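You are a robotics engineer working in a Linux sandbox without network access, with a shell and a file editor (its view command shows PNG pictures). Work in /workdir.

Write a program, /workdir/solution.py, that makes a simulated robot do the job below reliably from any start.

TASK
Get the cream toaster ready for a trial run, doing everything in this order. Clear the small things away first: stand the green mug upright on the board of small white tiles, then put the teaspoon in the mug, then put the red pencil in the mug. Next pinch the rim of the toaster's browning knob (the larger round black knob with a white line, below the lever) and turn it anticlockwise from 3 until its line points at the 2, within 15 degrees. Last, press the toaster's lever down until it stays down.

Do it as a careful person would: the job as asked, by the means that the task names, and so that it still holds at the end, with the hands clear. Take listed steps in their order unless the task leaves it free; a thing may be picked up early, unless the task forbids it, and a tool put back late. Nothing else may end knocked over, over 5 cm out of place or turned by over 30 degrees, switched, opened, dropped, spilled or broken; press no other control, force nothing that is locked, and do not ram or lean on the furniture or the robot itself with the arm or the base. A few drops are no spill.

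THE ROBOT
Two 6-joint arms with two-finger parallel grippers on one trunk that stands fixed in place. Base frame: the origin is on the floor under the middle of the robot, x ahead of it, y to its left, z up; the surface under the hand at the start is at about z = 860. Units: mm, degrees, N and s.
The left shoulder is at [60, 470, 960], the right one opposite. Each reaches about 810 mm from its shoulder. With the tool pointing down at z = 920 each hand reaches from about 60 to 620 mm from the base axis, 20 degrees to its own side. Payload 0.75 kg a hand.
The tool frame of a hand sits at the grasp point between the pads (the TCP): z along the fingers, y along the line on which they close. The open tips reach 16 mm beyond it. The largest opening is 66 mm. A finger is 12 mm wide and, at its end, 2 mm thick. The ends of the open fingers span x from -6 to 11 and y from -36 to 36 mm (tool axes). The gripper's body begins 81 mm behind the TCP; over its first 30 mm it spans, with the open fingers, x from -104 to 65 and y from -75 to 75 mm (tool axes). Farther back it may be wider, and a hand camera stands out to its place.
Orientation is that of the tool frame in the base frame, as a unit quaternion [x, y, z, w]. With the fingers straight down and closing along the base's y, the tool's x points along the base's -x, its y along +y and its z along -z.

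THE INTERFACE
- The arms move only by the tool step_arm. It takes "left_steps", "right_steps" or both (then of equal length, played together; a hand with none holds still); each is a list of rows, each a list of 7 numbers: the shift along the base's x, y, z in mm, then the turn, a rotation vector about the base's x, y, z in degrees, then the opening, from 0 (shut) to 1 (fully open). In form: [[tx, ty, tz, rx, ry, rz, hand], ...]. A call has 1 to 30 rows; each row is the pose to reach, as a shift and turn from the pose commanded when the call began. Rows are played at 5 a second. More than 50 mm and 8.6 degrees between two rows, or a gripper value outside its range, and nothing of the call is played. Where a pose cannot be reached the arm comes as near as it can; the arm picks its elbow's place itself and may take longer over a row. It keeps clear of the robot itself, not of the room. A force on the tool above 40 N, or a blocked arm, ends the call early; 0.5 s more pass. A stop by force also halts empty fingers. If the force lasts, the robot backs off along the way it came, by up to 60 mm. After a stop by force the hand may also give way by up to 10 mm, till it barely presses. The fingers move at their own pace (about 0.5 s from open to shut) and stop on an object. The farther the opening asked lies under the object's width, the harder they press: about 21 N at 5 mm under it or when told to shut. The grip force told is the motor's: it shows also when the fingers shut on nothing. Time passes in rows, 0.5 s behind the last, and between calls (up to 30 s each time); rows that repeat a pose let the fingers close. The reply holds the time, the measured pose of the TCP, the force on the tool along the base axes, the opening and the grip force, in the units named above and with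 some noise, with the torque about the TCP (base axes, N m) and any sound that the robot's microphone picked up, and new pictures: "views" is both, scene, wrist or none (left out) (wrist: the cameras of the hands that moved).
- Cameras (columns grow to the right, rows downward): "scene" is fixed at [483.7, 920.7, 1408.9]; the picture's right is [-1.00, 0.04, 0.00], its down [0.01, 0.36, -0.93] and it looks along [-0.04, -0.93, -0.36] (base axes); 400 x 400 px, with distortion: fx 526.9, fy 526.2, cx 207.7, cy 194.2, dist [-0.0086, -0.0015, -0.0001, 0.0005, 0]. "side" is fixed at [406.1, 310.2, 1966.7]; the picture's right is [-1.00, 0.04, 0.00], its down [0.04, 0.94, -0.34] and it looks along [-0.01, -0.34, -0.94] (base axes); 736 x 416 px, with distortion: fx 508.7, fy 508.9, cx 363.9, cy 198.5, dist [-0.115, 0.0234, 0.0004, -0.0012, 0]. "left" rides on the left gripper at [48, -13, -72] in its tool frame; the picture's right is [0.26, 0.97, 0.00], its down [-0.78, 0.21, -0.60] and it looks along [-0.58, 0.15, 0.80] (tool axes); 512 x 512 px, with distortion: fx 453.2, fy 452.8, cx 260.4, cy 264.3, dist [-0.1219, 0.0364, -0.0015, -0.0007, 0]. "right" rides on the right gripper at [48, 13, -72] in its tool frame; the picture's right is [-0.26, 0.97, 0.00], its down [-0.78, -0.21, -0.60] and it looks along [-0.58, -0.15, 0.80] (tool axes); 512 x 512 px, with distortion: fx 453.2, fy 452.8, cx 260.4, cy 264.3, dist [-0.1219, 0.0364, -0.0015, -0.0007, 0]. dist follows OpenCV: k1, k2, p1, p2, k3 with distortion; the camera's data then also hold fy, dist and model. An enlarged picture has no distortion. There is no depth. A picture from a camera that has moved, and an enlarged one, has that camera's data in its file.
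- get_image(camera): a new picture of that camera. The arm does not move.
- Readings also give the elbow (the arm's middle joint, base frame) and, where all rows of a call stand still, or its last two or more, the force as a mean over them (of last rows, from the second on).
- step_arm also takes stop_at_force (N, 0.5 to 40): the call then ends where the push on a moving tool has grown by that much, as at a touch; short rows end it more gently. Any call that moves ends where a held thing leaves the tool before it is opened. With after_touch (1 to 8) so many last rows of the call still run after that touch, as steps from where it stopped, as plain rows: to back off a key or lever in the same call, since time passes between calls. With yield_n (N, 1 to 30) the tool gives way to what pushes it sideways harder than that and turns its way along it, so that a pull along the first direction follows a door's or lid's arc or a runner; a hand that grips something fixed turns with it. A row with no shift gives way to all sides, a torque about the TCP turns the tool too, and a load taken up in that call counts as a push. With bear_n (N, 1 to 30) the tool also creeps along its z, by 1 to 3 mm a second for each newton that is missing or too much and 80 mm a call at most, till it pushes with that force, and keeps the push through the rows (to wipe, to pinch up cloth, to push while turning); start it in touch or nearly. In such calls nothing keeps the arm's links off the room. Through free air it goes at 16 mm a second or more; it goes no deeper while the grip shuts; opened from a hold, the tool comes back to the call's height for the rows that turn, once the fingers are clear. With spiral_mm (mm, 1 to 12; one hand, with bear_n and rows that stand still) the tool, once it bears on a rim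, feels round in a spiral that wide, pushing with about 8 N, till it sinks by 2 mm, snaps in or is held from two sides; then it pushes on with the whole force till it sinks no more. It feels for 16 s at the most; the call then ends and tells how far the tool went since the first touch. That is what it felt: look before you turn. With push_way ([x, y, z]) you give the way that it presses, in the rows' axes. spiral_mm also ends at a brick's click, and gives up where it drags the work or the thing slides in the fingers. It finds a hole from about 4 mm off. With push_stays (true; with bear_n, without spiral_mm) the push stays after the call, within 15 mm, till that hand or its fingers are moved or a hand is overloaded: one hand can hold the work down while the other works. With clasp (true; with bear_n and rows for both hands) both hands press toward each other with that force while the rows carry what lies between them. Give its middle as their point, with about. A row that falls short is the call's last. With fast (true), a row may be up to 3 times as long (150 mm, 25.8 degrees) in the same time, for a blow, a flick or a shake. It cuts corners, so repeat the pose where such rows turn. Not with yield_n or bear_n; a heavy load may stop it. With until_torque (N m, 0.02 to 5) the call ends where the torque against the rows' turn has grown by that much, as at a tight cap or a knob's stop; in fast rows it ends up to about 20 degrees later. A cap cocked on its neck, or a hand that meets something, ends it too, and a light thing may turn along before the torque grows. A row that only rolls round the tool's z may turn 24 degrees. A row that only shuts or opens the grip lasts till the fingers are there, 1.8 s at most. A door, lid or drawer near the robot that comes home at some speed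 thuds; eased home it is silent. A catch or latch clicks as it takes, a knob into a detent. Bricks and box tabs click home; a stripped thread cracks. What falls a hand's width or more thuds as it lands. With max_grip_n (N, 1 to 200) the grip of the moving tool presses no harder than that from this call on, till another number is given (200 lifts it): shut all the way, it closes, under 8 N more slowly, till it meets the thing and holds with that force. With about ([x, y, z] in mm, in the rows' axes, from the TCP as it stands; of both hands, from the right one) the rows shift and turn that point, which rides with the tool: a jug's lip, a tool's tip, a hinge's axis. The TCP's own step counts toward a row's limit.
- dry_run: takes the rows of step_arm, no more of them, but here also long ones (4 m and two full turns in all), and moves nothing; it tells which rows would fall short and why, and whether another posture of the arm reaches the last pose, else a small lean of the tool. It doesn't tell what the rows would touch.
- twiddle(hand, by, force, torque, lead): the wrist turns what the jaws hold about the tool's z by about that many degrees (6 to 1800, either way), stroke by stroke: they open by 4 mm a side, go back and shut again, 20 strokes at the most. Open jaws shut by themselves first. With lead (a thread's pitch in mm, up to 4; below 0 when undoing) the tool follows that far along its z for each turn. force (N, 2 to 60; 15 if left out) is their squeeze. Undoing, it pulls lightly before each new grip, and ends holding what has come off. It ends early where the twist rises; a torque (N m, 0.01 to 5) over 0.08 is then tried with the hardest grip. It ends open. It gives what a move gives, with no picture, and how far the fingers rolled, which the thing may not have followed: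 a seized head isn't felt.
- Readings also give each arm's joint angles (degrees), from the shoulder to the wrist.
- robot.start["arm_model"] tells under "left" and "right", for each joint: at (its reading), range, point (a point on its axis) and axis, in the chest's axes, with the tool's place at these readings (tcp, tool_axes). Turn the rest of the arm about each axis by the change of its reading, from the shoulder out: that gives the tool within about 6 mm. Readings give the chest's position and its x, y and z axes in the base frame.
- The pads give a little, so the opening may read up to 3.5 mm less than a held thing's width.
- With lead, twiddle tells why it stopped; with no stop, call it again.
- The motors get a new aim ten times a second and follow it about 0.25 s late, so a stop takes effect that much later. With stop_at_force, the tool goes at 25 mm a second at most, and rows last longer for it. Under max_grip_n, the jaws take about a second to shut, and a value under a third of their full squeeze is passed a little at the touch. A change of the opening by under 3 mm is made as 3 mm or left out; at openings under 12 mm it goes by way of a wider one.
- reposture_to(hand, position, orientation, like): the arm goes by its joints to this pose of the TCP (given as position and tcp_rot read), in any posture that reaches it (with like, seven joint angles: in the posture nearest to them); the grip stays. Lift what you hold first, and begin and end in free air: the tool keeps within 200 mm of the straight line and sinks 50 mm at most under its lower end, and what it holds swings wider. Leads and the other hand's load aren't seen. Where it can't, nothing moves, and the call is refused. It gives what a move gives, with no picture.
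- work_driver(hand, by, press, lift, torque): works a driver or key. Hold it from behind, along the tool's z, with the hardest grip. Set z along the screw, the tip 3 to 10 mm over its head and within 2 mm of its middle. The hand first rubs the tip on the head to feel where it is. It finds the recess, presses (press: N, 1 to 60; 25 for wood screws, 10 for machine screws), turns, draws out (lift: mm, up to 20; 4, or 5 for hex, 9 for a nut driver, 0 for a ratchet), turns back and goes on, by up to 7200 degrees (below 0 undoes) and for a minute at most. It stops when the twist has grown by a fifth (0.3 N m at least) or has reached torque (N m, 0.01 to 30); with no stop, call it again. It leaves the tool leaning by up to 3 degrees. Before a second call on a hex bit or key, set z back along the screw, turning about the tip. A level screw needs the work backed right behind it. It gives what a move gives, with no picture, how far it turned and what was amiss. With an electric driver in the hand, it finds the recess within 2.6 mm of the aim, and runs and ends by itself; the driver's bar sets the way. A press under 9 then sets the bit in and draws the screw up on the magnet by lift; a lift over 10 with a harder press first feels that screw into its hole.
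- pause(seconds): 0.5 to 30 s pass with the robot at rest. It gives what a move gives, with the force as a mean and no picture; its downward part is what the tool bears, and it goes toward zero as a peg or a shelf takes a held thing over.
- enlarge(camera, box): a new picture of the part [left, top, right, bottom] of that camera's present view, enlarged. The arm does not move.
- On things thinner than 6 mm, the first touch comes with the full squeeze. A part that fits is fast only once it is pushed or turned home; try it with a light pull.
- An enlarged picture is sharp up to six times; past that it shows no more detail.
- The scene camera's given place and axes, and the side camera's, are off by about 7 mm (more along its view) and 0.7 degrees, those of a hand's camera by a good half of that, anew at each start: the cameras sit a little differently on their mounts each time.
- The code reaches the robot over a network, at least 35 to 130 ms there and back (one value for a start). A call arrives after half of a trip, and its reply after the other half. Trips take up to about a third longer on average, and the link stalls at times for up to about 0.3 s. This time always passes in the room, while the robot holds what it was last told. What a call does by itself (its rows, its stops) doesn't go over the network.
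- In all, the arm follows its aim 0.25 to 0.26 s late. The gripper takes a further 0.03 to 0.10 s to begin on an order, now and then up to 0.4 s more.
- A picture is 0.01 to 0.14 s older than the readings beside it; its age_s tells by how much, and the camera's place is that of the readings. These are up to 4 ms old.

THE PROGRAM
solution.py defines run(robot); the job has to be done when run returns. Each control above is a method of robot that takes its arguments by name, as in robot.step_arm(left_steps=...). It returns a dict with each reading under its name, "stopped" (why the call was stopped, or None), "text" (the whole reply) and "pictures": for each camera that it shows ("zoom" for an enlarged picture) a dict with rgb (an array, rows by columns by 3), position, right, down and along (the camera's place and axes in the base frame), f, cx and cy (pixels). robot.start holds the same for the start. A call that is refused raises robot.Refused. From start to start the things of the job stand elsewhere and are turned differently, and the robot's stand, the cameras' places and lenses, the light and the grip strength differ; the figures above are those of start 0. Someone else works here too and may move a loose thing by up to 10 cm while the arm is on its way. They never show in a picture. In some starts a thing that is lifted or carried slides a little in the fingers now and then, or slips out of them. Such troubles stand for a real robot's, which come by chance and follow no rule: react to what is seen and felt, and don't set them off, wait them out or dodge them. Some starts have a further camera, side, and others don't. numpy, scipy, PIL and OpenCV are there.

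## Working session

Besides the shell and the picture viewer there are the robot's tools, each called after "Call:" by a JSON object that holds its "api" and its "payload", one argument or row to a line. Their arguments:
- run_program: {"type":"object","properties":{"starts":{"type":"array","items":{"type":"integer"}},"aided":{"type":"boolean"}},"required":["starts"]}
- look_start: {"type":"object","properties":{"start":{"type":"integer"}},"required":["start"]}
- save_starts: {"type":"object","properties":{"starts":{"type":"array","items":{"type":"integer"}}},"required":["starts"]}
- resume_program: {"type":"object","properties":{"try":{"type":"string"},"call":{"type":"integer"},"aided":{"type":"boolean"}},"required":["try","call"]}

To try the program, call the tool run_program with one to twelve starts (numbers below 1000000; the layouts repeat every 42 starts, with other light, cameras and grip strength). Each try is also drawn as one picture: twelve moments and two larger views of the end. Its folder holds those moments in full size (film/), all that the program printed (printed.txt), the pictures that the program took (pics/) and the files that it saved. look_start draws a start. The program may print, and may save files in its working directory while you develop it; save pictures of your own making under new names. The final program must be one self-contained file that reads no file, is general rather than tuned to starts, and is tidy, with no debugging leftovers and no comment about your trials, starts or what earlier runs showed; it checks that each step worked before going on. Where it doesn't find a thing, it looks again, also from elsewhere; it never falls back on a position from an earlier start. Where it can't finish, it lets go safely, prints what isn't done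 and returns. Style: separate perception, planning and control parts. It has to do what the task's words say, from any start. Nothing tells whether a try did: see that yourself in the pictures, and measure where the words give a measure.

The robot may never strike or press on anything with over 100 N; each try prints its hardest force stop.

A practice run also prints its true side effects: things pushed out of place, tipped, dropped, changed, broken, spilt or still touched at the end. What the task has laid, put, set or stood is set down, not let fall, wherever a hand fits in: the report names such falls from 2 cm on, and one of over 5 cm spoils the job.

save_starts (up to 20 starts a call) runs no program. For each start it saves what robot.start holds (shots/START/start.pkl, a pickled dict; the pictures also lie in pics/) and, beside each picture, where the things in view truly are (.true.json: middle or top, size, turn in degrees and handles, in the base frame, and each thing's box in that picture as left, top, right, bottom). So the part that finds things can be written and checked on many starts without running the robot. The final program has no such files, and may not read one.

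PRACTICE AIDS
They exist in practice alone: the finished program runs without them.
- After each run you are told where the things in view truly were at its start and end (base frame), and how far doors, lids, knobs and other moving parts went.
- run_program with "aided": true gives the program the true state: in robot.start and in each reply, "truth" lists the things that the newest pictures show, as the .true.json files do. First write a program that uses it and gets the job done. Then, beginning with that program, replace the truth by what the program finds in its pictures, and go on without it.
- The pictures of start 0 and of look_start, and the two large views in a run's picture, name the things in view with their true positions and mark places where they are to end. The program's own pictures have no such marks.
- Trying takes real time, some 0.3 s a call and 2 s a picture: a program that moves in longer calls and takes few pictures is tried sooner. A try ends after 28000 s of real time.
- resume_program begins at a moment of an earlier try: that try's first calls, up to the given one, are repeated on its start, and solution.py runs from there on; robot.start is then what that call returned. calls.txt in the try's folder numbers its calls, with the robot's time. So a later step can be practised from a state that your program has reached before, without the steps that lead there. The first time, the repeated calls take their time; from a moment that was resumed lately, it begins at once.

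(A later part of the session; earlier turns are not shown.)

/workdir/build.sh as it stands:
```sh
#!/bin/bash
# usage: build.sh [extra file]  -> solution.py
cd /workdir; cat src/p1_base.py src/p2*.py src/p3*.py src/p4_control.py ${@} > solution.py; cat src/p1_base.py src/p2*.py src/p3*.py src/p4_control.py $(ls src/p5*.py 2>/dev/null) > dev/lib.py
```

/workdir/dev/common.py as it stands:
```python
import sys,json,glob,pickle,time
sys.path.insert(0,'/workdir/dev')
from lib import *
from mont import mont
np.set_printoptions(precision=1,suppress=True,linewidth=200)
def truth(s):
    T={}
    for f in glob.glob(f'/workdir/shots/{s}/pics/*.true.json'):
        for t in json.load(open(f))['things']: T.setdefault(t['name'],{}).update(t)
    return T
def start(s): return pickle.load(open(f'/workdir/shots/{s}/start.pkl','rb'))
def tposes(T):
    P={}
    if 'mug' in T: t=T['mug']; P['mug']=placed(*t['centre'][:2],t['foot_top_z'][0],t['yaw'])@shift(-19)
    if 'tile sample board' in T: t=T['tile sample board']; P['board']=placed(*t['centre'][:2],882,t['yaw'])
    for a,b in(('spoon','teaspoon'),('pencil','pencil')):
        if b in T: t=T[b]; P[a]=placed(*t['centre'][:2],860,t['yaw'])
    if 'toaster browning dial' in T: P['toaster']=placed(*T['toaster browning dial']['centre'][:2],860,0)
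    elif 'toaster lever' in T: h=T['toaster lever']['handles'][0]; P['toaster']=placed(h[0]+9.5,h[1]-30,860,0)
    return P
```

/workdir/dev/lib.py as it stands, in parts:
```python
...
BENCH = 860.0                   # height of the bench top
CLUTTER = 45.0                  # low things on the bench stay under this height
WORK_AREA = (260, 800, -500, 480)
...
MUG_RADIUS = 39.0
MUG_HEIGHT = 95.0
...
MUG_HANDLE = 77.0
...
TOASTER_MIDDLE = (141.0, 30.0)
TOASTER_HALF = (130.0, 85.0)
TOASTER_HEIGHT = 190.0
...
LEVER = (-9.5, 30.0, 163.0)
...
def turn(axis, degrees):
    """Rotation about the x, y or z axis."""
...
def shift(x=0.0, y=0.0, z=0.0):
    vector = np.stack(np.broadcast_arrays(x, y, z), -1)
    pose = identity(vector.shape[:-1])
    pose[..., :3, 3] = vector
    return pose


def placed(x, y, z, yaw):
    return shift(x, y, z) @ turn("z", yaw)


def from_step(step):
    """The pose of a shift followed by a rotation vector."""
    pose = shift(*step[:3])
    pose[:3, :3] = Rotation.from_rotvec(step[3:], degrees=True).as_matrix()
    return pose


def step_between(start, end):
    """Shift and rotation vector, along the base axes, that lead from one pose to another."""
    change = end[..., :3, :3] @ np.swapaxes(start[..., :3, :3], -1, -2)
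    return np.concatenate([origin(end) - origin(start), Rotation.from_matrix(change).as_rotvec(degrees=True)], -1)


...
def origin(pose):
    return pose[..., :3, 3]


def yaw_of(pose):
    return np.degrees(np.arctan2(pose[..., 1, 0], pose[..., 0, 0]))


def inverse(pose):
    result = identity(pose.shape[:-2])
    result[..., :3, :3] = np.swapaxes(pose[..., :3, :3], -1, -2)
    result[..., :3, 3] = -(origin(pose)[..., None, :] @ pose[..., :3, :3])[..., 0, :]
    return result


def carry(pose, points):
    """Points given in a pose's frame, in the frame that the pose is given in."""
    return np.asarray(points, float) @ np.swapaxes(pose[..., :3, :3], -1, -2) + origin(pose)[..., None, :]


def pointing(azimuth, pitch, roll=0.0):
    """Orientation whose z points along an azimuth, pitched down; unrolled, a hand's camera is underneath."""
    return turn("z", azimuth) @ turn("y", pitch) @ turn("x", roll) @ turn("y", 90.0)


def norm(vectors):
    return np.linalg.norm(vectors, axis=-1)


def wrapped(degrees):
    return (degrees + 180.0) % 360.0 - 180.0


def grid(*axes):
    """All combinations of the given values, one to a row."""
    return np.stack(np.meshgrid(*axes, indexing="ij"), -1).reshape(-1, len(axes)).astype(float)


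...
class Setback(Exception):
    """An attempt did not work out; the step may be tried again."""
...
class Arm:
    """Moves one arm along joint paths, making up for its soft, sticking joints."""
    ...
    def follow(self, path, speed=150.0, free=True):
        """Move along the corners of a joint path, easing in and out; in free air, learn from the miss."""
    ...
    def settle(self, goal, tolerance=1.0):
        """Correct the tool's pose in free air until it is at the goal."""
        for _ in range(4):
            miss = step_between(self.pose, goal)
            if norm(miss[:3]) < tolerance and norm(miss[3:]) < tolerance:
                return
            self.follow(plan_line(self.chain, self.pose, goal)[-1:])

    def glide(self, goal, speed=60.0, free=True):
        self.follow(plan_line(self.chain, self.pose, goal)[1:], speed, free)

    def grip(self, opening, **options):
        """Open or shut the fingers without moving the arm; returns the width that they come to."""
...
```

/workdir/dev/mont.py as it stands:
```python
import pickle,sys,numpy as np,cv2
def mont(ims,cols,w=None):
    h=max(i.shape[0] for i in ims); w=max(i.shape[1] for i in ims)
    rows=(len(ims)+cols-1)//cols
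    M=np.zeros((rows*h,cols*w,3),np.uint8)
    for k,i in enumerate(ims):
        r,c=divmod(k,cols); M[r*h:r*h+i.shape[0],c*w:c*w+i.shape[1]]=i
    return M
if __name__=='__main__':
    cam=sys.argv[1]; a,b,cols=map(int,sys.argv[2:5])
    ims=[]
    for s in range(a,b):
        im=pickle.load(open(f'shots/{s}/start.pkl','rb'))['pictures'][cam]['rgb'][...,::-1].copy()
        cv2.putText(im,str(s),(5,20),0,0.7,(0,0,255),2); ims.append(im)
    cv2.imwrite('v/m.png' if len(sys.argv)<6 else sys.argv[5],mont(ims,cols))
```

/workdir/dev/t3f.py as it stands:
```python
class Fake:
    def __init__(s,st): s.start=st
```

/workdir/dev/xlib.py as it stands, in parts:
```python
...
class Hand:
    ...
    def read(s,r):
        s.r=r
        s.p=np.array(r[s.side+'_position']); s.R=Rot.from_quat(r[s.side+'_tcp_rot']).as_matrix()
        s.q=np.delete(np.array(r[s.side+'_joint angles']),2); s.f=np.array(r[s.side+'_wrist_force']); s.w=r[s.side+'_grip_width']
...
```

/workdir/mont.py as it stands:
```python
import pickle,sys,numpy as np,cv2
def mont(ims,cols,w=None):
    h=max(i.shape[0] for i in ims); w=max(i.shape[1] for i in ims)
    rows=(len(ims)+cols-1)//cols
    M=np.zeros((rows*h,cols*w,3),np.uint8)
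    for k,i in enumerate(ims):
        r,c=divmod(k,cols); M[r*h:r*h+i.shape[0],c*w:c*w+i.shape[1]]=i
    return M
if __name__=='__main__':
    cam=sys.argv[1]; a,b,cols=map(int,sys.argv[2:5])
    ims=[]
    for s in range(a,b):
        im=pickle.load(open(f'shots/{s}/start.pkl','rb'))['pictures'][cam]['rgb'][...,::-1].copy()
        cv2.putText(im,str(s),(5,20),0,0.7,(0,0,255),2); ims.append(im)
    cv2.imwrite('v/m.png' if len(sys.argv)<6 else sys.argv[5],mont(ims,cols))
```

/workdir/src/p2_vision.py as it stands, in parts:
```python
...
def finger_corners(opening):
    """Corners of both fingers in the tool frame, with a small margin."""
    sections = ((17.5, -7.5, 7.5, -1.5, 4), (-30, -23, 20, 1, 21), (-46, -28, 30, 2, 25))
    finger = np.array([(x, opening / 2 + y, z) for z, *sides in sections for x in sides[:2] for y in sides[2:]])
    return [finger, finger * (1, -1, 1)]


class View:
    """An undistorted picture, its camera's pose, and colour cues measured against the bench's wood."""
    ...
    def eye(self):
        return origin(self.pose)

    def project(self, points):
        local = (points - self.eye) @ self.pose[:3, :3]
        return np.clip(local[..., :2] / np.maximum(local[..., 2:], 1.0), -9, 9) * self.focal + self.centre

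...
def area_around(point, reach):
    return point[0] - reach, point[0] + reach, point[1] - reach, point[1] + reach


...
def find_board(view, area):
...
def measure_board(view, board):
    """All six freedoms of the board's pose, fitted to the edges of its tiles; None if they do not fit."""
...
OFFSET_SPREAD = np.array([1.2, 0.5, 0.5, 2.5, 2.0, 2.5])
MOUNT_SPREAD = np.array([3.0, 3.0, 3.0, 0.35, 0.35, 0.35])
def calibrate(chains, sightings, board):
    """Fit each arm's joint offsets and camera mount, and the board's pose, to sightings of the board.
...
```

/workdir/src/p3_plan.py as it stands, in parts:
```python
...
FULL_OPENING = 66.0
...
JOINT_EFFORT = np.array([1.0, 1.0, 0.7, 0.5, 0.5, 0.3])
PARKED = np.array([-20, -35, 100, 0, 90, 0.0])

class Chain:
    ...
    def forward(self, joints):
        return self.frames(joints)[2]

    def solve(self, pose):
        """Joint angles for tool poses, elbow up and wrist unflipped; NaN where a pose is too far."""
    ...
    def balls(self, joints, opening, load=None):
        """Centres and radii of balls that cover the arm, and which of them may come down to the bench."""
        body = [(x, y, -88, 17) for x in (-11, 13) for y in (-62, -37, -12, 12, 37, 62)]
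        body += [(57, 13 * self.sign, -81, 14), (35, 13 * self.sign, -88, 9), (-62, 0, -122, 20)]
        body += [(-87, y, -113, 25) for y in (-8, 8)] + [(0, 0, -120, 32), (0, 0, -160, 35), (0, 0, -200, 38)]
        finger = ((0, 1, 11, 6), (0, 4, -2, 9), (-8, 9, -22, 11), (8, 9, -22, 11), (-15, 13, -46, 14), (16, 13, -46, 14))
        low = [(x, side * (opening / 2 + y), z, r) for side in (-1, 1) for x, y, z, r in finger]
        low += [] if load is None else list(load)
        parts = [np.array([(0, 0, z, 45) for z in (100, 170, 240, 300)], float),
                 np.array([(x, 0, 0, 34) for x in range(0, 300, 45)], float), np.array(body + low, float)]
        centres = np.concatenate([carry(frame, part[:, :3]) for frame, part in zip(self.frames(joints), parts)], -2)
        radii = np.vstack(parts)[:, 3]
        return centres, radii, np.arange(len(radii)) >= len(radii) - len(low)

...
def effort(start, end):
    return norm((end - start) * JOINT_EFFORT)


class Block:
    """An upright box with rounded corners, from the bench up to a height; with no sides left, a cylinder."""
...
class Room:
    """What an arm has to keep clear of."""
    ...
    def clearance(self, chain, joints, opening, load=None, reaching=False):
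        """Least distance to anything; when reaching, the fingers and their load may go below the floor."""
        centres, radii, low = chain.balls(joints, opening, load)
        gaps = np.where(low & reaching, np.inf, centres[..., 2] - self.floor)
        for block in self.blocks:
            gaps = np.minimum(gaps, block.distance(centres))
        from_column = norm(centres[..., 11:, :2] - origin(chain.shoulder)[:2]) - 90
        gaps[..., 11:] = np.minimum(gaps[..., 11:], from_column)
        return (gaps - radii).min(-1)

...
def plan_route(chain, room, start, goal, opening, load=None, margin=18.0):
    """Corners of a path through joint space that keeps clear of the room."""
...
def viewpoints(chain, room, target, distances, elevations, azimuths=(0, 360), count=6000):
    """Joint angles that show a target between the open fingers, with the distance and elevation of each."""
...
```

View /workdir/v/m.png

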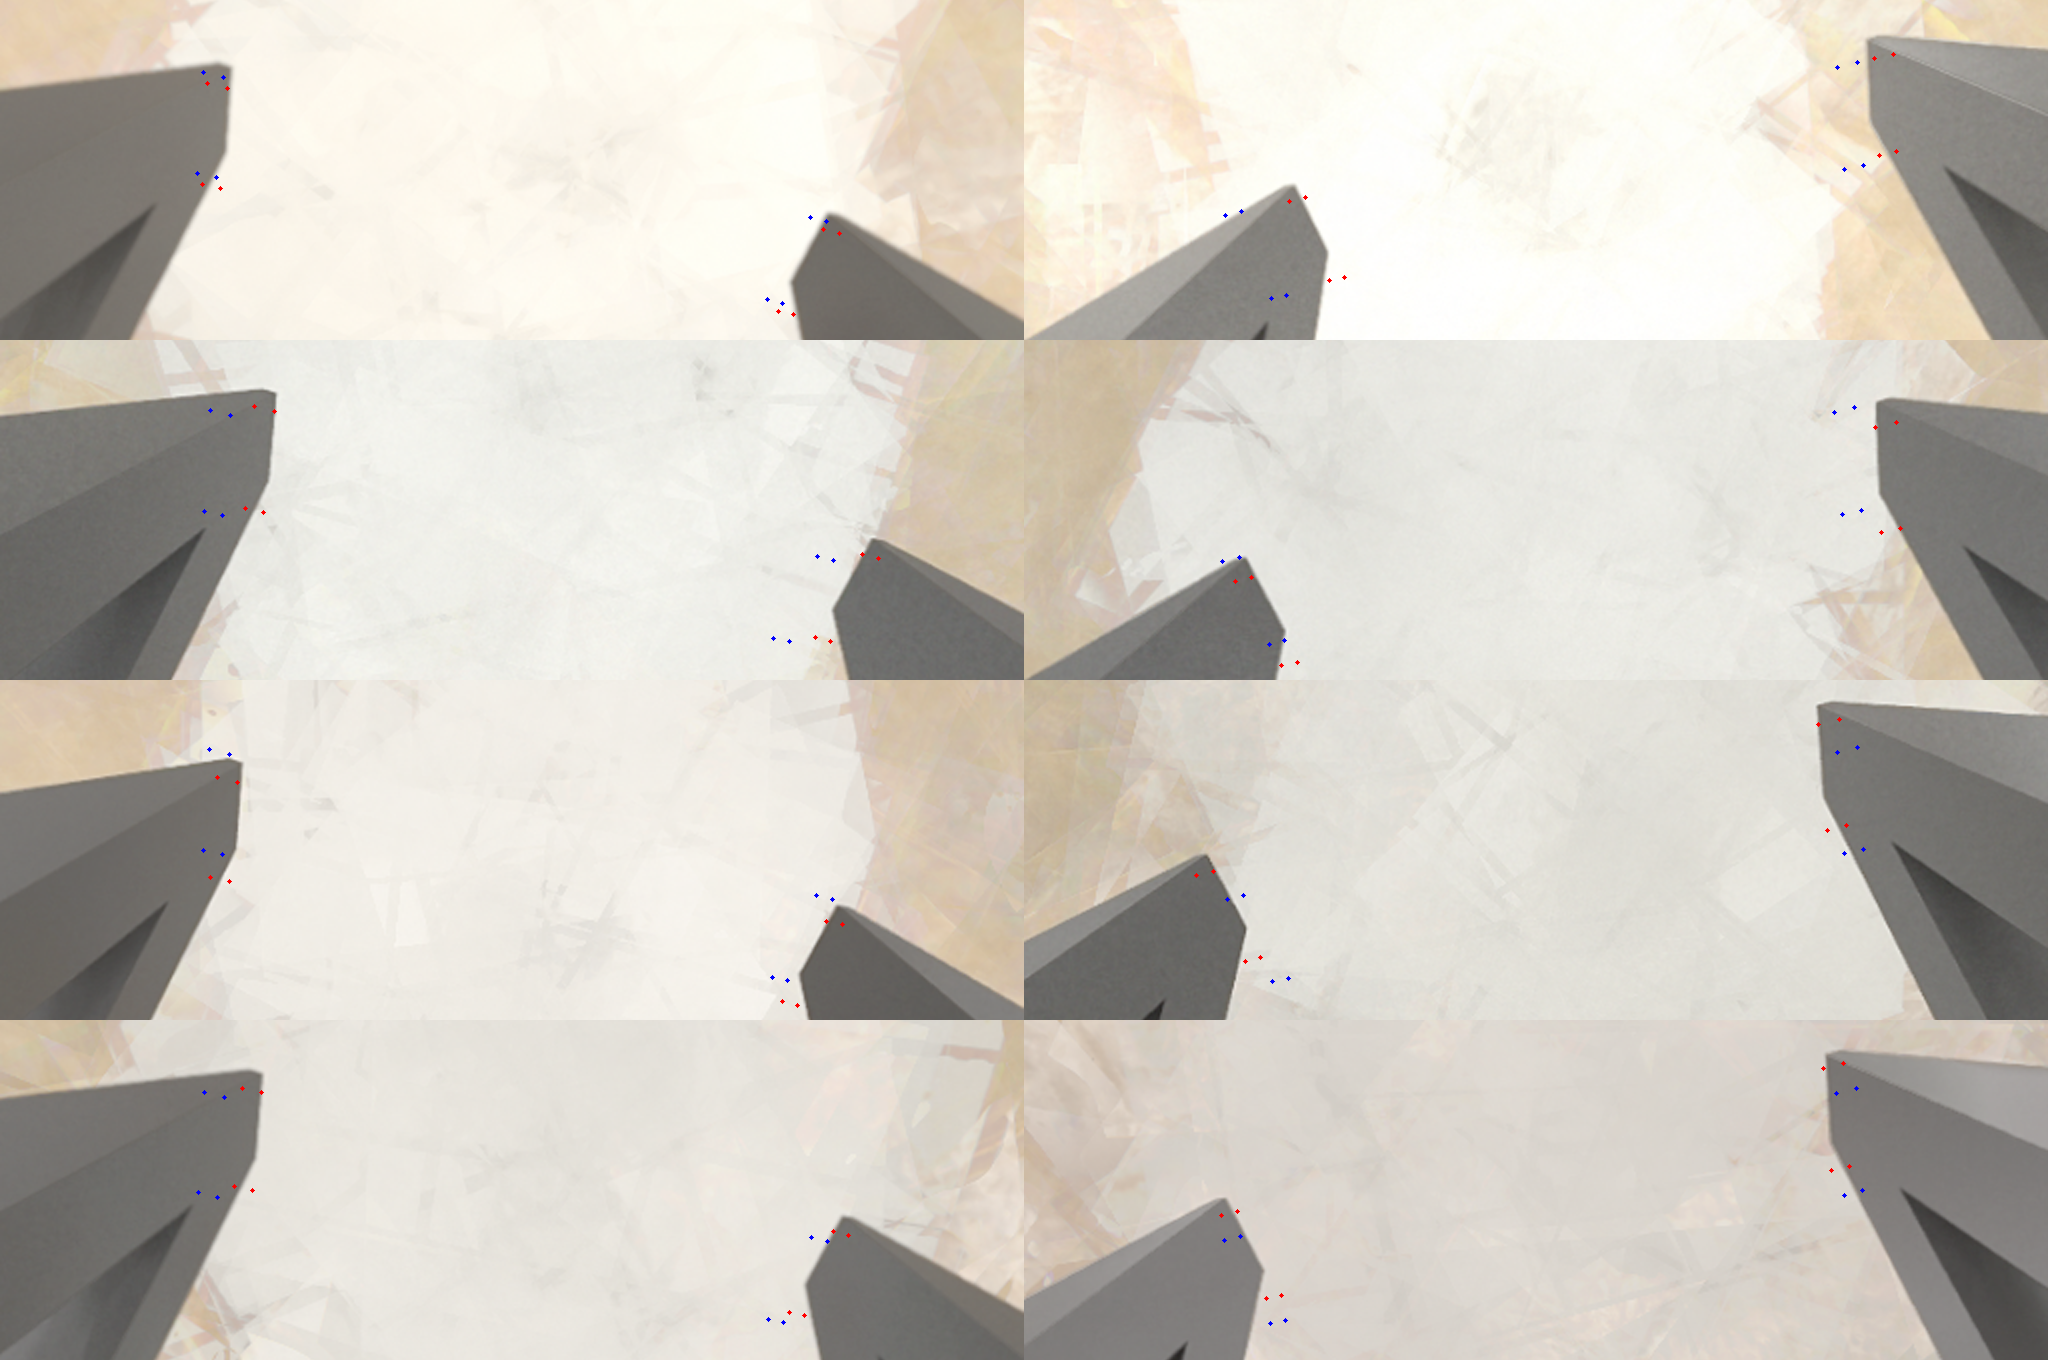

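```bash
cd /workdir && cat >> src/p3_plan.py <<'E'

def most_telling(chain, candidates, taken, board):
    """How much a sighting of the board from each candidate posture would add to the calibration."""
    joints = np.vstack([candidates, *taken])

    def seen(errors):
        cameras = chain.forward(joints + errors[:6]) @ chain.mount @ from_step(errors[6:12])
        return inverse(cameras) @ board @ placed(*errors[12:14], 0, errors[14])

    spread = np.r_[OFFSET_SPREAD, MOUNT_SPREAD, 10, 10, 2]
    slopes = np.stack([step_between(seen(0 * spread), seen(error)) * (1, 1, 1, 3, 3, 3) for error in np.diag(spread)], -1)
    news = np.swapaxes(slopes, 1, 2) @ slopes / 0.6 ** 2
    return np.linalg.slogdet(np.eye(len(spread)) + news[len(candidates):].sum(0) + news[:len(candidates)])[1]

E
python - <<'E'
p='/workdir/src/p2_vision.py'; s=open(p).read()
s=s.replace("((17.5, -7.5, 7.5, -1.5, 4), (-30, -23, 20, 1, 21), (-46, -28, 30, 2, 25))","((17, -3.5, 9.5, -1.2, 3.5), (-30, -22, 21, 1, 21), (-46, -28, 31, 2, 25))")
open(p,'w').write(s)
E
./build.sh; cat > dev/t5.py <<'E'
from common import *
from t3f import Fake
D=pickle.load(open('dev/cal2.pkl','rb'))
W=shift(*grid([380,520],[-150,100],[880]).T)
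for n in (3,4,5,6,8):
  E=[]
  for s in (0,32,39,25):
    st=D[s][0]; P=tposes(truth(s))
    full={k:Arm(Fake(st),k).chain for k in('left','right')}; sub={k:Arm(Fake(st),k).chain for k in('left','right')}
    B,mis=calibrate(list(full.values()),[(full[k],q,m) for k,q,m in D[s][1]],P['board']); S=[]
    for side in full:
        C=[o for o,e in zip(D[s][1],mis) if o[0]==side and e<5]; taken=[]
        for i in range(n):
            k=int(np.argmax(most_telling(sub[side],np.array([o[1] for o in C]),taken,B))); o=C.pop(k); taken.append(o[1]); S.append((sub[side],*o[1:]))
    calibrate(list(sub.values()),S,P['board'])
    for side in full:
        f,u=full[side],sub[side]; q=f.solve(W@pointing(f.sign*40,60)); q=q[np.isfinite(q).all(1)]-f.offsets
        d=step_between(f.forward(q+f.offsets),u.forward(q+u.offsets))
        E.append(np.r_[step_between(f.mount,u.mount),np.abs(d).max(0)])
  print(n,np.sqrt((np.array(E)**2).mean(0)).round(2).tolist())
E
python dev/t5.py
```

```text
3 [0.69, 0.54, 0.49, 0.11, 0.11, 0.0, 0.89, 0.59, 0.77, 0.08, 0.09, 0.12]
4 [0.59, 0.45, 0.44, 0.08, 0.08, 0.0, 0.44, 0.48, 0.44, 0.06, 0.07, 0.07]
5 [0.52, 0.35, 0.26, 0.07, 0.07, 0.0, 0.29, 0.31, 0.32, 0.04, 0.04, 0.05]
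6 [0.41, 0.17, 0.24, 0.05, 0.05, 0.0, 0.36, 0.28, 0.3, 0.04, 0.05, 0.03]
8 [0.28, 0.27, 0.11, 0.06, 0.04, 0.0, 0.31, 0.25, 0.16, 0.02, 0.02, 0.02]
```

```bash
cd /workdir && sed -i 's/PARKED = np.array(\[-20, -35/PARKED = np.array([-35, -35/' src/p3_plan.py && cat > src/p5_task.py <<'E'

# ======================================================================================================
# The job
# ======================================================================================================

class Workplace:
    """Both arms, what is known of the things on the bench, and the looking and travelling between them."""

    def __init__(self, robot):
        self.robot = robot
        self.arms = [Arm(robot, side) for side in ("left", "right")]
        self.poses = {}
        self.active = None

    def other(self, arm):
        return self.arms[arm is self.arms[0]]

    def room(self, arm, without=(), floor=BENCH + CLUTTER):
        """The room around an arm; until the tall things are found, it stays above them all."""
        idle = self.other(arm).chain
        blocks = {"arm": Block(idle.shoulder @ turn("z", idle.sign * PARKED[0]) @ shift(80), (230, 95), 2000, 80)}
        if "toaster" in self.poses:
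            toaster = self.poses["toaster"]
            blocks["toaster"] = Block(toaster @ shift(*TOASTER_MIDDLE), TOASTER_HALF, BENCH + TOASTER_HEIGHT, 30)
            blocks["controls"] = Block(toaster @ shift(0, 20), (17, 36), BENCH + LEVER[2] + 8)
        if "mug" in self.poses:
            mug = self.poses["mug"]
            rim = mug[2, 3] + MUG_HEIGHT
            blocks["mug"] = Block(mug, (MUG_RADIUS, MUG_RADIUS), rim, MUG_RADIUS)
            blocks["handle"] = Block(mug @ shift(55), (MUG_HANDLE - 55, 7), rim - 8)
        if "toaster" not in self.poses or "mug" not in self.poses:
            floor = BENCH + TOASTER_HEIGHT + 10
        return Room([block for name, block in blocks.items() if name not in without], floor)

    def travel(self, arm, joints, load=None, speed=180.0):
        """Take an arm to a posture by a free route, with the other arm out of the way."""
        if self.active not in (None, arm):
            self.park(self.active)
        self.active = arm
        arm.follow(plan_route(arm.chain, self.room(arm), arm.joints, joints, arm.opening, load)[1:], speed)

    def park(self, arm):
        arm.follow(plan_route(arm.chain, self.room(arm), arm.joints, PARKED, arm.opening)[1:], 220.0)
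        self.active = None

    def open_hand(self, arm):
        if arm.opening < FULL_OPENING:
            arm.grip(FULL_OPENING)

    def look(self, arm, target, distance, elevation, azimuths=(0, 360), then=None):
        """A view of a target from about the wished distance and elevation, on the way to a next posture."""
        joints, distances, elevations = viewpoints(arm.chain, self.room(arm), target, (0.9 * distance, distance + 250),
                                                   (max(10, elevation - 35), min(88, elevation + 25)), azimuths)
        if not len(joints):
            raise Setback(f"the {arm.side} arm has no place to look from")
        way = effort(arm.joints, joints) if then is None else effort(then, joints)
        cost = way + 0.5 * np.abs(distances - distance) + 1.5 * np.abs(elevations - elevation)
        self.travel(arm, joints[cost.argmin()])
        self.open_hand(arm)
        return arm.view()

    def scene_view(self):
        return View(self.robot.get_image(camera="scene")["pictures"]["scene"])

    def calibrate(self):
        """Show the tile board to each hand's camera from several postures and correct the arms' models."""
        board = find_board(self.scene_view(), WORK_AREA)
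        sightings = []
        for arm in self.arms:
            tried, good = [], 0
            while good < 5:
                if len(tried) >= 14:
                    raise Setback("the tile board does not show well enough to calibrate the arms")
                joints, distances, _ = viewpoints(arm.chain, self.room(arm), origin(board), (270, 480), (35, 85))
                joints, distances = joints[:300], distances[:300]
                worth = most_telling(arm.chain, joints, tried, board) - distances / 100 - effort(arm.joints, joints) / 60
                self.travel(arm, joints[worth.argmax()])
                tried.append(arm.joints)
                view = arm.view()
                seen = find_board(view, area_around(origin(board), 130))
                if seen is not None:
                    seen = measure_board(view, seen @ turn("z", 180.0 * (abs(wrapped(yaw_of(seen) - yaw_of(board))) > 90)))
                if seen is not None:
                    sightings.append((arm.chain, arm.readings, inverse(view.pose) @ seen))
                    board, misfits = calibrate([each.chain for each in self.arms], sightings, board)
                    good = sum(s[0] is arm.chain and misfit < 4 for s, misfit in zip(sightings, misfits))
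        self.poses["board"] = board

E
cat > dev/rec.py <<'E'

# ---- development recorder
import pickle as _pickle, time as _time
np.set_printoptions(precision=1,suppress=True,linewidth=200)
REC=[]; TRUTH={}
def _truth(r):
    for t in r.get('truth') or []: TRUTH[t['name']]=t
def tposes(T=TRUTH):
    P={}
    if 'mug' in T: t=T['mug']; P['mug']=placed(*t['centre'][:2],t['foot_top_z'][0],t['yaw'])@shift(-19)
    if 'tile sample board' in T: t=T['tile sample board']; P['board']=placed(*t['centre'][:2],882,t['yaw'])
    for a,b in(('spoon','teaspoon'),('pencil','pencil')):
        if b in T: t=T[b]; P[a]=placed(*t['centre'][:2],860,t['yaw'])
    if 'toaster browning dial' in T: P['toaster']=placed(*T['toaster browning dial']['centre'][:2],860,0)
    elif 'toaster lever' in T: h=T['toaster lever']['handles'][0]; P['toaster']=placed(h[0]+9.5,h[1]-30,860,0)
    return P
class Rec:
    def __init__(s,robot): s.r=robot; s.start=robot.start; s.Refused=robot.Refused; s.n=0; s.t=0; _truth(robot.start)
    def __getattr__(s,k):
        def f(**kw):
            r=getattr(s.r,k)(**kw); s.n+=1; s.t=r.get('time',s.t); _truth(r); s.last=r
            if r.get('stopped') or 'out of reach' in r['text']: print('   !! call',s.n,k,r.get('stopped'),[l for l in r['text'].split('\n') if 'reach' in l])
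            snd=[l for l in r['text'].split('\n') if 'sound' in l.lower() or 'heard' in l.lower()]
            if snd: print('   ~~ call',s.n,snd)
            return r
        return f
_vi=View.__init__
def _init(s,picture,pose=None,hidden=(),*a,**k):
    _vi(s,picture,pose,hidden,*a,**k); s.idx=len(REC)
    import sys; names=[]; f=sys._getframe(1)
    while f is not None and len(names)<6: names.append(f.f_code.co_name); f=f.f_back
    REC.append(dict(args=(picture,pose,hidden),truth=dict(TRUTH),by=names))
View.__init__=_init
def dump(): _pickle.dump(REC,open('views.pkl','wb'))
E
cat > dev/x5.py <<'E'
def run(robot):
    robot=Rec(robot); w=Workplace(robot)
    try:
        for a in w.arms: w.park(a)
        w.calibrate(); P=tposes(); print('cal',robot.n,robot.t,step_between(P['board'],w.poses['board'])[:3])
        for a in w.arms: print(a.chain.offsets,a.trim)
        w.poses.update(mug=P['mug'],toaster=P['toaster']); L,R=w.arms
        def near(p): return min(w.arms,key=lambda a:norm(origin(a.chain.shoulder)-p))
        def sh(a,p,d,e,az=(0,360)):
            try: v=w.look(a,p,d,e,az); print(v.idx,a.side,'d',norm(v.eye-p).round(),'el',np.degrees(np.arcsin((v.eye-p)[2]/norm(v.eye-p))).round(),robot.n)
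            except Setback as x: print(x)
        p=origin(P['mug'])+[0,0,60]
        for d,e in((220,70),(220,45)): sh(L,p,d,e)
        p=origin(P['spoon']); y=yaw_of(P['spoon']); a=near(p)
        sh(a,p,200,85); sh(a,p,180,25,(y+80,y+100)); sh(a,p,180,25,(y-100,y-80)); 
        p=origin(P['pencil']); sh(R,p,220,80)
        t=P['toaster']; sh(R,carry(t,[(20,30,110)])[0],330,35,(-25,35)); sh(R,carry(t,[(0,30,100)])[0],220,10,(-10,20)); sh(R,carry(t,[(130,30,190)])[0],300,80); sh(R,carry(t,[(0,30,100)])[0],220,20,(50,75))
        for i in range(4):
            g=shift(400+20*i,-200-30*i,950+30*(i%2))@pointing(30,70)
            w.travel(R,R.chain.solve(g)); e0=step_between(g,R.pose); n=robot.n; R.settle(g); e1=step_between(g,R.pose); n=robot.n-n
            g=shift(z=-40)@g; R.glide(g); print('travel',e0,'settled',e1,n,'glide',step_between(g,R.pose))
    finally: dump()
E
./build.sh src/p5_task.py dev/rec.py dev/x5.py
```

```text
(no output)
```

Call:
{"api": "run_program", "payload": {
  "starts": [0,12],
  "aided": true
}}

```text
start 0: the program crashed; ended at 0 s after 0 calls; force stops 0; side effects: none; picture: runs/007_start0/film.png
truly, at the start (base frame, mm): mug middle [608.0, -30.0, 907.0], turned -161.0 degrees; tile sample board middle [397.0, 157.0, 871.0], turned -178.0 degrees; teaspoon middle [337.0, -170.0, 867.0], turned 61.0 degrees; pencil middle [482.0, -306.0, 864.0], turned -5.0 degrees; toaster browning dial middle [551.0, -219.0, 898.0], turned to 100.0 degrees (shut 0.0, open 250.0); toaster lever middle [661.0, -189.0, 986.0], slid to -0.0 (shut 0.0, open 76.0); marked panel middle [420.0, 401.0, 875.0], turned -90.0 degrees; MDF panel middle [420.0, 691.0, 875.0], turned -90.0 degrees; toaster cancel button middle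 [555.0, -159.0, 898.0], slid to -0.0 (shut 0.0, open 2.0); sanding block middle [620.0, 540.0, 875.0], turned -90.0 degrees
truly, at the end (base frame, mm): mug middle [608.0, -30.0, 907.0], turned -161.0 degrees; tile sample board middle [397.0, 157.0, 871.0], turned -178.0 degrees; teaspoon middle [337.0, -170.0, 867.0], turned 61.0 degrees; pencil middle [482.0, -306.0, 864.0], turned -5.0 degrees; toaster browning dial middle [551.0, -219.0, 898.0], turned to 100.0 degrees (shut 0.0, open 250.0); toaster lever middle [661.0, -189.0, 986.0], slid to -0.0 (shut 0.0, open 76.0); marked panel middle [420.0, 401.0, 875.0], turned -90.0 degrees; MDF panel middle [420.0, 691.0, 875.0], turned -90.0 degrees; toaster cancel button middle [555.0, -159.0, 898.0], slid to -0.0 (shut 0.0, open 2.0); sanding block middle [620.0, 540.0, 875.0], turned -90.0 degrees
truly, parts that move: toaster browning dial turns from 0 (shut) to 250 (open) degrees: 100 at the start, 100 to 100 on the way, 100 at the end; toaster lever slides from 0 (shut) to 76 (open) mm: -0 at the start, -0 to -0 on the way, -0 at the end; toaster cancel button slides from 0 (shut) to 2 (open) mm: -0 at the start, -0 to -0 on the way, -0 at the end
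Traceback (most recent call last):
  File "solution.py", line 764, in run
    for a in w.arms: w.park(a)
                     ~~~~~~^^^
  File "solution.py", line 681, in park
    arm.follow(plan_route(arm.chain, self.room(arm), arm.joints, PARKED, arm.opening)[1:], 220.0)
               ~~~~~~~~~~^^^^^^^^^^^^^^^^^^^^^^^^^^^^^^^^^^^^^^^^^^^^^^^^^^^^^^^^^^^^
  File "solution.py", line 474, in plan_route
    raise Setback("no free path for the arm")
<run_path>.Setback: no free path for the arm

start 12: the program crashed; ended at 0 s after 0 calls; force stops 0; side effects: none; picture: runs/007_start12/film.png
truly, at the start (base frame, mm): mug middle [634.0, 171.0, 907.0], turned 87.0 degrees; tile sample board middle [420.0, 306.0, 871.0], turned -90.0 degrees; teaspoon middle [384.0, 81.0, 867.0], turned 94.0 degrees; pencil middle [475.0, -4.0, 864.0], turned -99.0 degrees; toaster browning dial middle [552.0, -24.0, 898.0], turned to 100.0 degrees (shut 0.0, open 250.0); toaster lever middle [661.0, 6.0, 986.0], slid to -0.0 (shut 0.0, open 76.0)
truly, at the end (base frame, mm): mug middle [634.0, 171.0, 907.0], turned 87.0 degrees; tile sample board middle [420.0, 306.0, 871.0], turned -90.0 degrees; teaspoon middle [384.0, 81.0, 867.0], turned 94.0 degrees; pencil middle [475.0, -4.0, 864.0], turned -99.0 degrees; toaster browning dial middle [552.0, -24.0, 898.0], turned to 100.0 degrees (shut 0.0, open 250.0); toaster lever middle [661.0, 6.0, 986.0], slid to -0.0 (shut 0.0, open 76.0)
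truly, parts that move: toaster browning dial turns from 0 (shut) to 250 (open) degrees: 100 at the start, 100 to 100 on the way, 100 at the end; toaster lever slides from 0 (shut) to 76 (open) mm: -0 at the start, -0 to -0 on the way, -0 at the end
Traceback (most recent call last):
  File "solution.py", line 764, in run
    for a in w.arms: w.park(a)
                     ~~~~~~^^^
  File "solution.py", line 681, in park
    arm.follow(plan_route(arm.chain, self.room(arm), arm.joints, PARKED, arm.opening)[1:], 220.0)
               ~~~~~~~~~~^^^^^^^^^^^^^^^^^^^^^^^^^^^^^^^^^^^^^^^^^^^^^^^^^^^^^^^^^^^^
  File "solution.py", line 474, in plan_route
    raise Setback("no free path for the arm")
<run_path>.Setback: no free path for the arm
```

```bash
cd /workdir && python - <<'E'
p='/workdir/src/p3_plan.py'; s=open(p).read()
s=s.replace('''        gaps = np.where(low & reaching, np.inf, centres[..., 2] - self.floor)
''','''        gaps = np.where(low & reaching, np.inf, centres[..., 2] - self.floor)
        gaps[..., :UPPER_ARM_BALLS] = np.inf
''')
s=s.replace('''        from_column = norm(centres[..., 11:, :2] - origin(chain.shoulder)[:2]) - 90
        gaps[..., 11:] = np.minimum(gaps[..., 11:], from_column)
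''','''        from_column = norm(centres[..., ARM_BALLS:, :2] - origin(chain.shoulder)[:2]) - 90
        gaps[..., ARM_BALLS:] = np.minimum(gaps[..., ARM_BALLS:], from_column)
''')
s=s.replace('''[np.array([(0, 0, z, 45) for z in (100, 170, 240, 300)], float),
                 np.array([(x, 0, 0, 34) for x in range(0, 300, 45)], float), np.array(body + low, float)]''','''[grid([0], [0], np.linspace(100, 300, UPPER_ARM_BALLS), [45]),
                 grid(np.linspace(0, 270, ARM_BALLS - UPPER_ARM_BALLS), [0], [0], [34]), np.array(body + low, float)]''')
s=s.replace('''PARKED = ''','''UPPER_ARM_BALLS, ARM_BALLS = 4, 11
PARKED = ''',1)
open(p,'w').write(s)
E
./build.sh src/p5_task.py dev/rec.py dev/x5.py; cat > dev/t6.py <<'E'
from common import *
from t3f import Fake
for s in range(40):
    w=Workplace(Fake(start(s)))
    for a in w.arms: r=plan_route(a.chain,w.room(a),a.joints,PARKED,66); assert len(r)==2
    P=tposes(truth(s)); print([len(viewpoints(a.chain,w.room(a),origin(P['board']),(270,480),(35,85))[0]) for a in w.arms],end='')
E
python dev/t6.py
```

```text
[620, 183][574, 32][574, 27][595, 139][634, 99][581, 19][533, 144][581, 58][535, 89][550, 18][593, 30][591, 30][571, 38][582, 103][554, 27][591, 86][573, 98][592, 85][605, 76][578, 93][561, 41][564, 52][555, 51][568, 25][560, 104][630, 200][562, 26][615, 102][574, 88][537, 30][544, 131][593, 130][585, 321][588, 104][561, 68][585, 65][584, 7][527, 14][578, 314][564, 522]
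```

Call:
{"api": "run_program", "payload": {
  "starts": [0,12],
  "aided": true
}}

```text
start 0: the program ran to its end; ended at 169 s after 69 calls; force stops 0; side effects: none; picture: runs/008_start0/film.png
truly, at the start (base frame, mm): mug middle [608.0, -30.0, 907.0], turned -161.0 degrees; tile sample board middle [397.0, 157.0, 871.0], turned -178.0 degrees; teaspoon middle [337.0, -170.0, 867.0], turned 61.0 degrees; pencil middle [482.0, -306.0, 864.0], turned -5.0 degrees; toaster browning dial middle [551.0, -219.0, 898.0], turned to 100.0 degrees (shut 0.0, open 250.0); toaster lever middle [661.0, -189.0, 986.0], slid to -0.0 (shut 0.0, open 76.0); marked panel middle [420.0, 401.0, 875.0], turned -90.0 degrees; MDF panel middle [420.0, 691.0, 875.0], turned -90.0 degrees; toaster cancel button middle [555.0, -159.0, 898.0], slid to -0.0 (shut 0.0, open 2.0); sanding block middle [620.0, 540.0, 875.0], turned -90.0 degrees
truly, at the end (base frame, mm): mug middle [608.0, -30.0, 907.0], turned -161.0 degrees; tile sample board middle [397.0, 157.0, 871.0], turned -178.0 degrees; teaspoon middle [337.0, -170.0, 867.0], turned 61.0 degrees; pencil middle [482.0, -306.0, 864.0], turned -5.0 degrees; toaster browning dial middle [551.0, -219.0, 898.0], turned to 100.0 degrees (shut 0.0, open 250.0); toaster lever middle [661.0, -189.0, 986.0], slid to -0.0 (shut 0.0, open 76.0); toaster cancel button middle [555.0, -159.0, 898.0], slid to -0.0 (shut 0.0, open 2.0); toaster middle [692.0, -189.0, 955.0], turned -90.0 degrees; vacuum lifter plunger middle [802.0, -339.0, 914.0], slid to -0.0 (shut 0.0, open 20.0); vacuum lifter middle [840.0, -339.0, 910.0], turned -90.0 degrees; marked panel middle [420.0, 401.0, 875.0], turned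 -90.0 degrees; grout sponge middle [620.0, 111.0, 876.0]
truly, parts that move: toaster browning dial turns from 0 (shut) to 250 (open) degrees: 100 at the start, 100 to 100 on the way, 100 at the end; toaster lever slides from 0 (shut) to 76 (open) mm: -0 at the start, -0 to -0 on the way, -0 at the end; toaster cancel button slides from 0 (shut) to 2 (open) mm: -0 at the start, -0 to -0 on the way, -0 at the end; vacuum lifter plunger slides from 0 (shut) to 20 (open) mm: -0 at the start, -0 to -0 on the way, -0 at the end
cal 31 83.9 [-0.3  1.4  0. ]
[-0.2  0.2 -0.1 -0.2  0.7 -3.5] [[-0.  -0.   0.   0.   0.  -0.1]
 [-0.1  0.  -0.1 -0.   0.1  0.1]]
[ 1.   0.4 -0.  -2.4 -0.8 -1.1] [[-0.  -0.1  0.1  0.2  0.1 -0.2]
 [-0.   0.2 -0.2 -0.  -0.1  0.1]]
11 left d 235.0 el 71.0 35
12 left d 221.0 el 60.0 37
13 right d 199.0 el 85.0 41
14 right d 237.0 el 49.0 43
15 right d 216.0 el 43.0 45
16 right d 219.0 el 80.0 47
17 right d 496.0 el 24.0 49
18 right d 217.0 el 11.0 51
19 right d 283.0 el 56.0 54
20 right d 223.0 el 24.0 57
travel [ 0.1  0.3  0.  -0.1 -0.1  0.3] settled [ 0.1  0.3  0.  -0.1 -0.1  0.3] 0 glide [-0.9  0.9 -1.1  0.   0.  -0. ]
travel [-0.2  0.9  2.1  0.2 -0.1 -0. ] settled [-0.7 -0.6 -0.   0.1  0.  -0. ] 1 glide [ 0.7 -0.1  0.9  0.  -0.1  0.4]
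travel [ 0.1  0.  -0.6 -0.2 -0.1  0.4] settled [ 0.1  0.  -0.6 -0.2 -0.1  0.4] 0 glide [-0.  -0.2 -0.1  0.2  0.3 -0.3]
travel [ 1.7 -1.6 -0.3  0.1 -0.3 -0.2] settled [-0.1 -0.   0.   0.1 -0.  -0.1] 3 glide [-0.5  0.6  0.2 -0.  -0.1  0.1]

start 12: the program crashed; ended at 8 s after 5 calls; force stops 0; side effects: none; picture: runs/008_start12/film.png
truly, at the start (base frame, mm): mug middle [634.0, 171.0, 907.0], turned 87.0 degrees; tile sample board middle [420.0, 306.0, 871.0], turned -90.0 degrees; teaspoon middle [384.0, 81.0, 867.0], turned 94.0 degrees; pencil middle [475.0, -4.0, 864.0], turned -99.0 degrees; toaster browning dial middle [552.0, -24.0, 898.0], turned to 100.0 degrees (shut 0.0, open 250.0); toaster lever middle [661.0, 6.0, 986.0], slid to -0.0 (shut 0.0, open 76.0)
truly, at the end (base frame, mm): mug middle [634.0, 171.0, 907.0], turned 87.0 degrees; tile sample board middle [420.0, 306.0, 871.0], turned -90.0 degrees; teaspoon middle [384.0, 81.0, 867.0], turned 94.0 degrees; pencil middle [475.0, -4.0, 864.0], turned -99.0 degrees; toaster browning dial middle [552.0, -24.0, 898.0], turned to 100.0 degrees (shut 0.0, open 250.0); toaster lever middle [661.0, 6.0, 986.0], slid to -0.0 (shut 0.0, open 76.0); marked panel middle [420.0, 596.0, 875.0], turned -90.0 degrees
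truly, parts that move: toaster browning dial turns from 0 (shut) to 250 (open) degrees: 100 at the start, 100 to 100 on the way, 100 at the end; toaster lever slides from 0 (shut) to 76 (open) mm: -0 at the start, -0 to -0 on the way, -0 at the end
Traceback (most recent call last):
  File "solution.py", line 767, in run
    w.calibrate(); P=tposes(); print('cal',robot.n,robot.t,step_between(P['board'],w.poses['board'])[:3])
    ~~~~~~~~~~~^^
  File "solution.py", line 714, in calibrate
    joints, distances, _ = viewpoints(arm.chain, self.room(arm), origin(board), (270, 480), (35, 85))
                                                                 ~~~~~~^^^^^^^
  File "solution.py", line 91, in origin
    return pose[..., :3, 3]
           ~~~~^^^^^^^^^^^^
TypeError: 'NoneType' object is not subscriptable
```

```bash
cd /workdir && cat >> dev/common.py <<'E'
def recs(run):
    R=pickle.load(open(f'/workdir/runs/{run}/views.pkl','rb'))
    return R
def vw(r): return View(*r['args'])
def bgr(v): return np.ascontiguousarray(v.rgb[...,::-1]).astype('u1')
def rect(v,pose,xr,yr,S=4,plane='xy'):
    a,b=np.meshgrid(np.arange(*xr,1/S),np.arange(*yr,1/S)[::-1]); z=0*a
    P={'xy':(a,b,z),'xz':(a,z,b),'yz':(z,-a,b)}[plane]
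    uv=v.project(carry(pose,np.stack(P,-1).reshape(-1,3))).reshape(a.shape+(2,)).astype('f4')
    return cv2.remap(bgr(v),uv,None,cv2.INTER_CUBIC)
def ticks(im,xr,yr,S=4,d=10):
    for t in range(int(np.ceil(xr[0]/d))*d,int(xr[1]),d):
        x=int((t-xr[0])*S); im[::4,x]=(0,0,255) if t==0 else (255,120,0); cv2.putText(im,str(t),(x+1,9),0,.33,(0,0,255))
    for t in range(int(np.ceil(yr[0]/d))*d,int(yr[1]),d):
        y=min(int((yr[1]-t)*S),im.shape[0]-1); im[y,::4]=(0,0,255) if t==0 else (255,120,0); cv2.putText(im,str(t),(0,y-1),0,.33,(0,0,255))
    return im
E
cat > dev/t7.py <<'E'
from common import *
ims=[bgr(vw(recs('008_start12')[0]))]+[bgr(vw(r)) for r in recs('008_start0')[10:]]
cv2.imwrite('v/m.png',cv2.resize(mont(ims,4),None,fx=.85,fy=.85,interpolation=cv2.INTER_AREA))
E
python dev/t7.py
```

```text
(no output)
```

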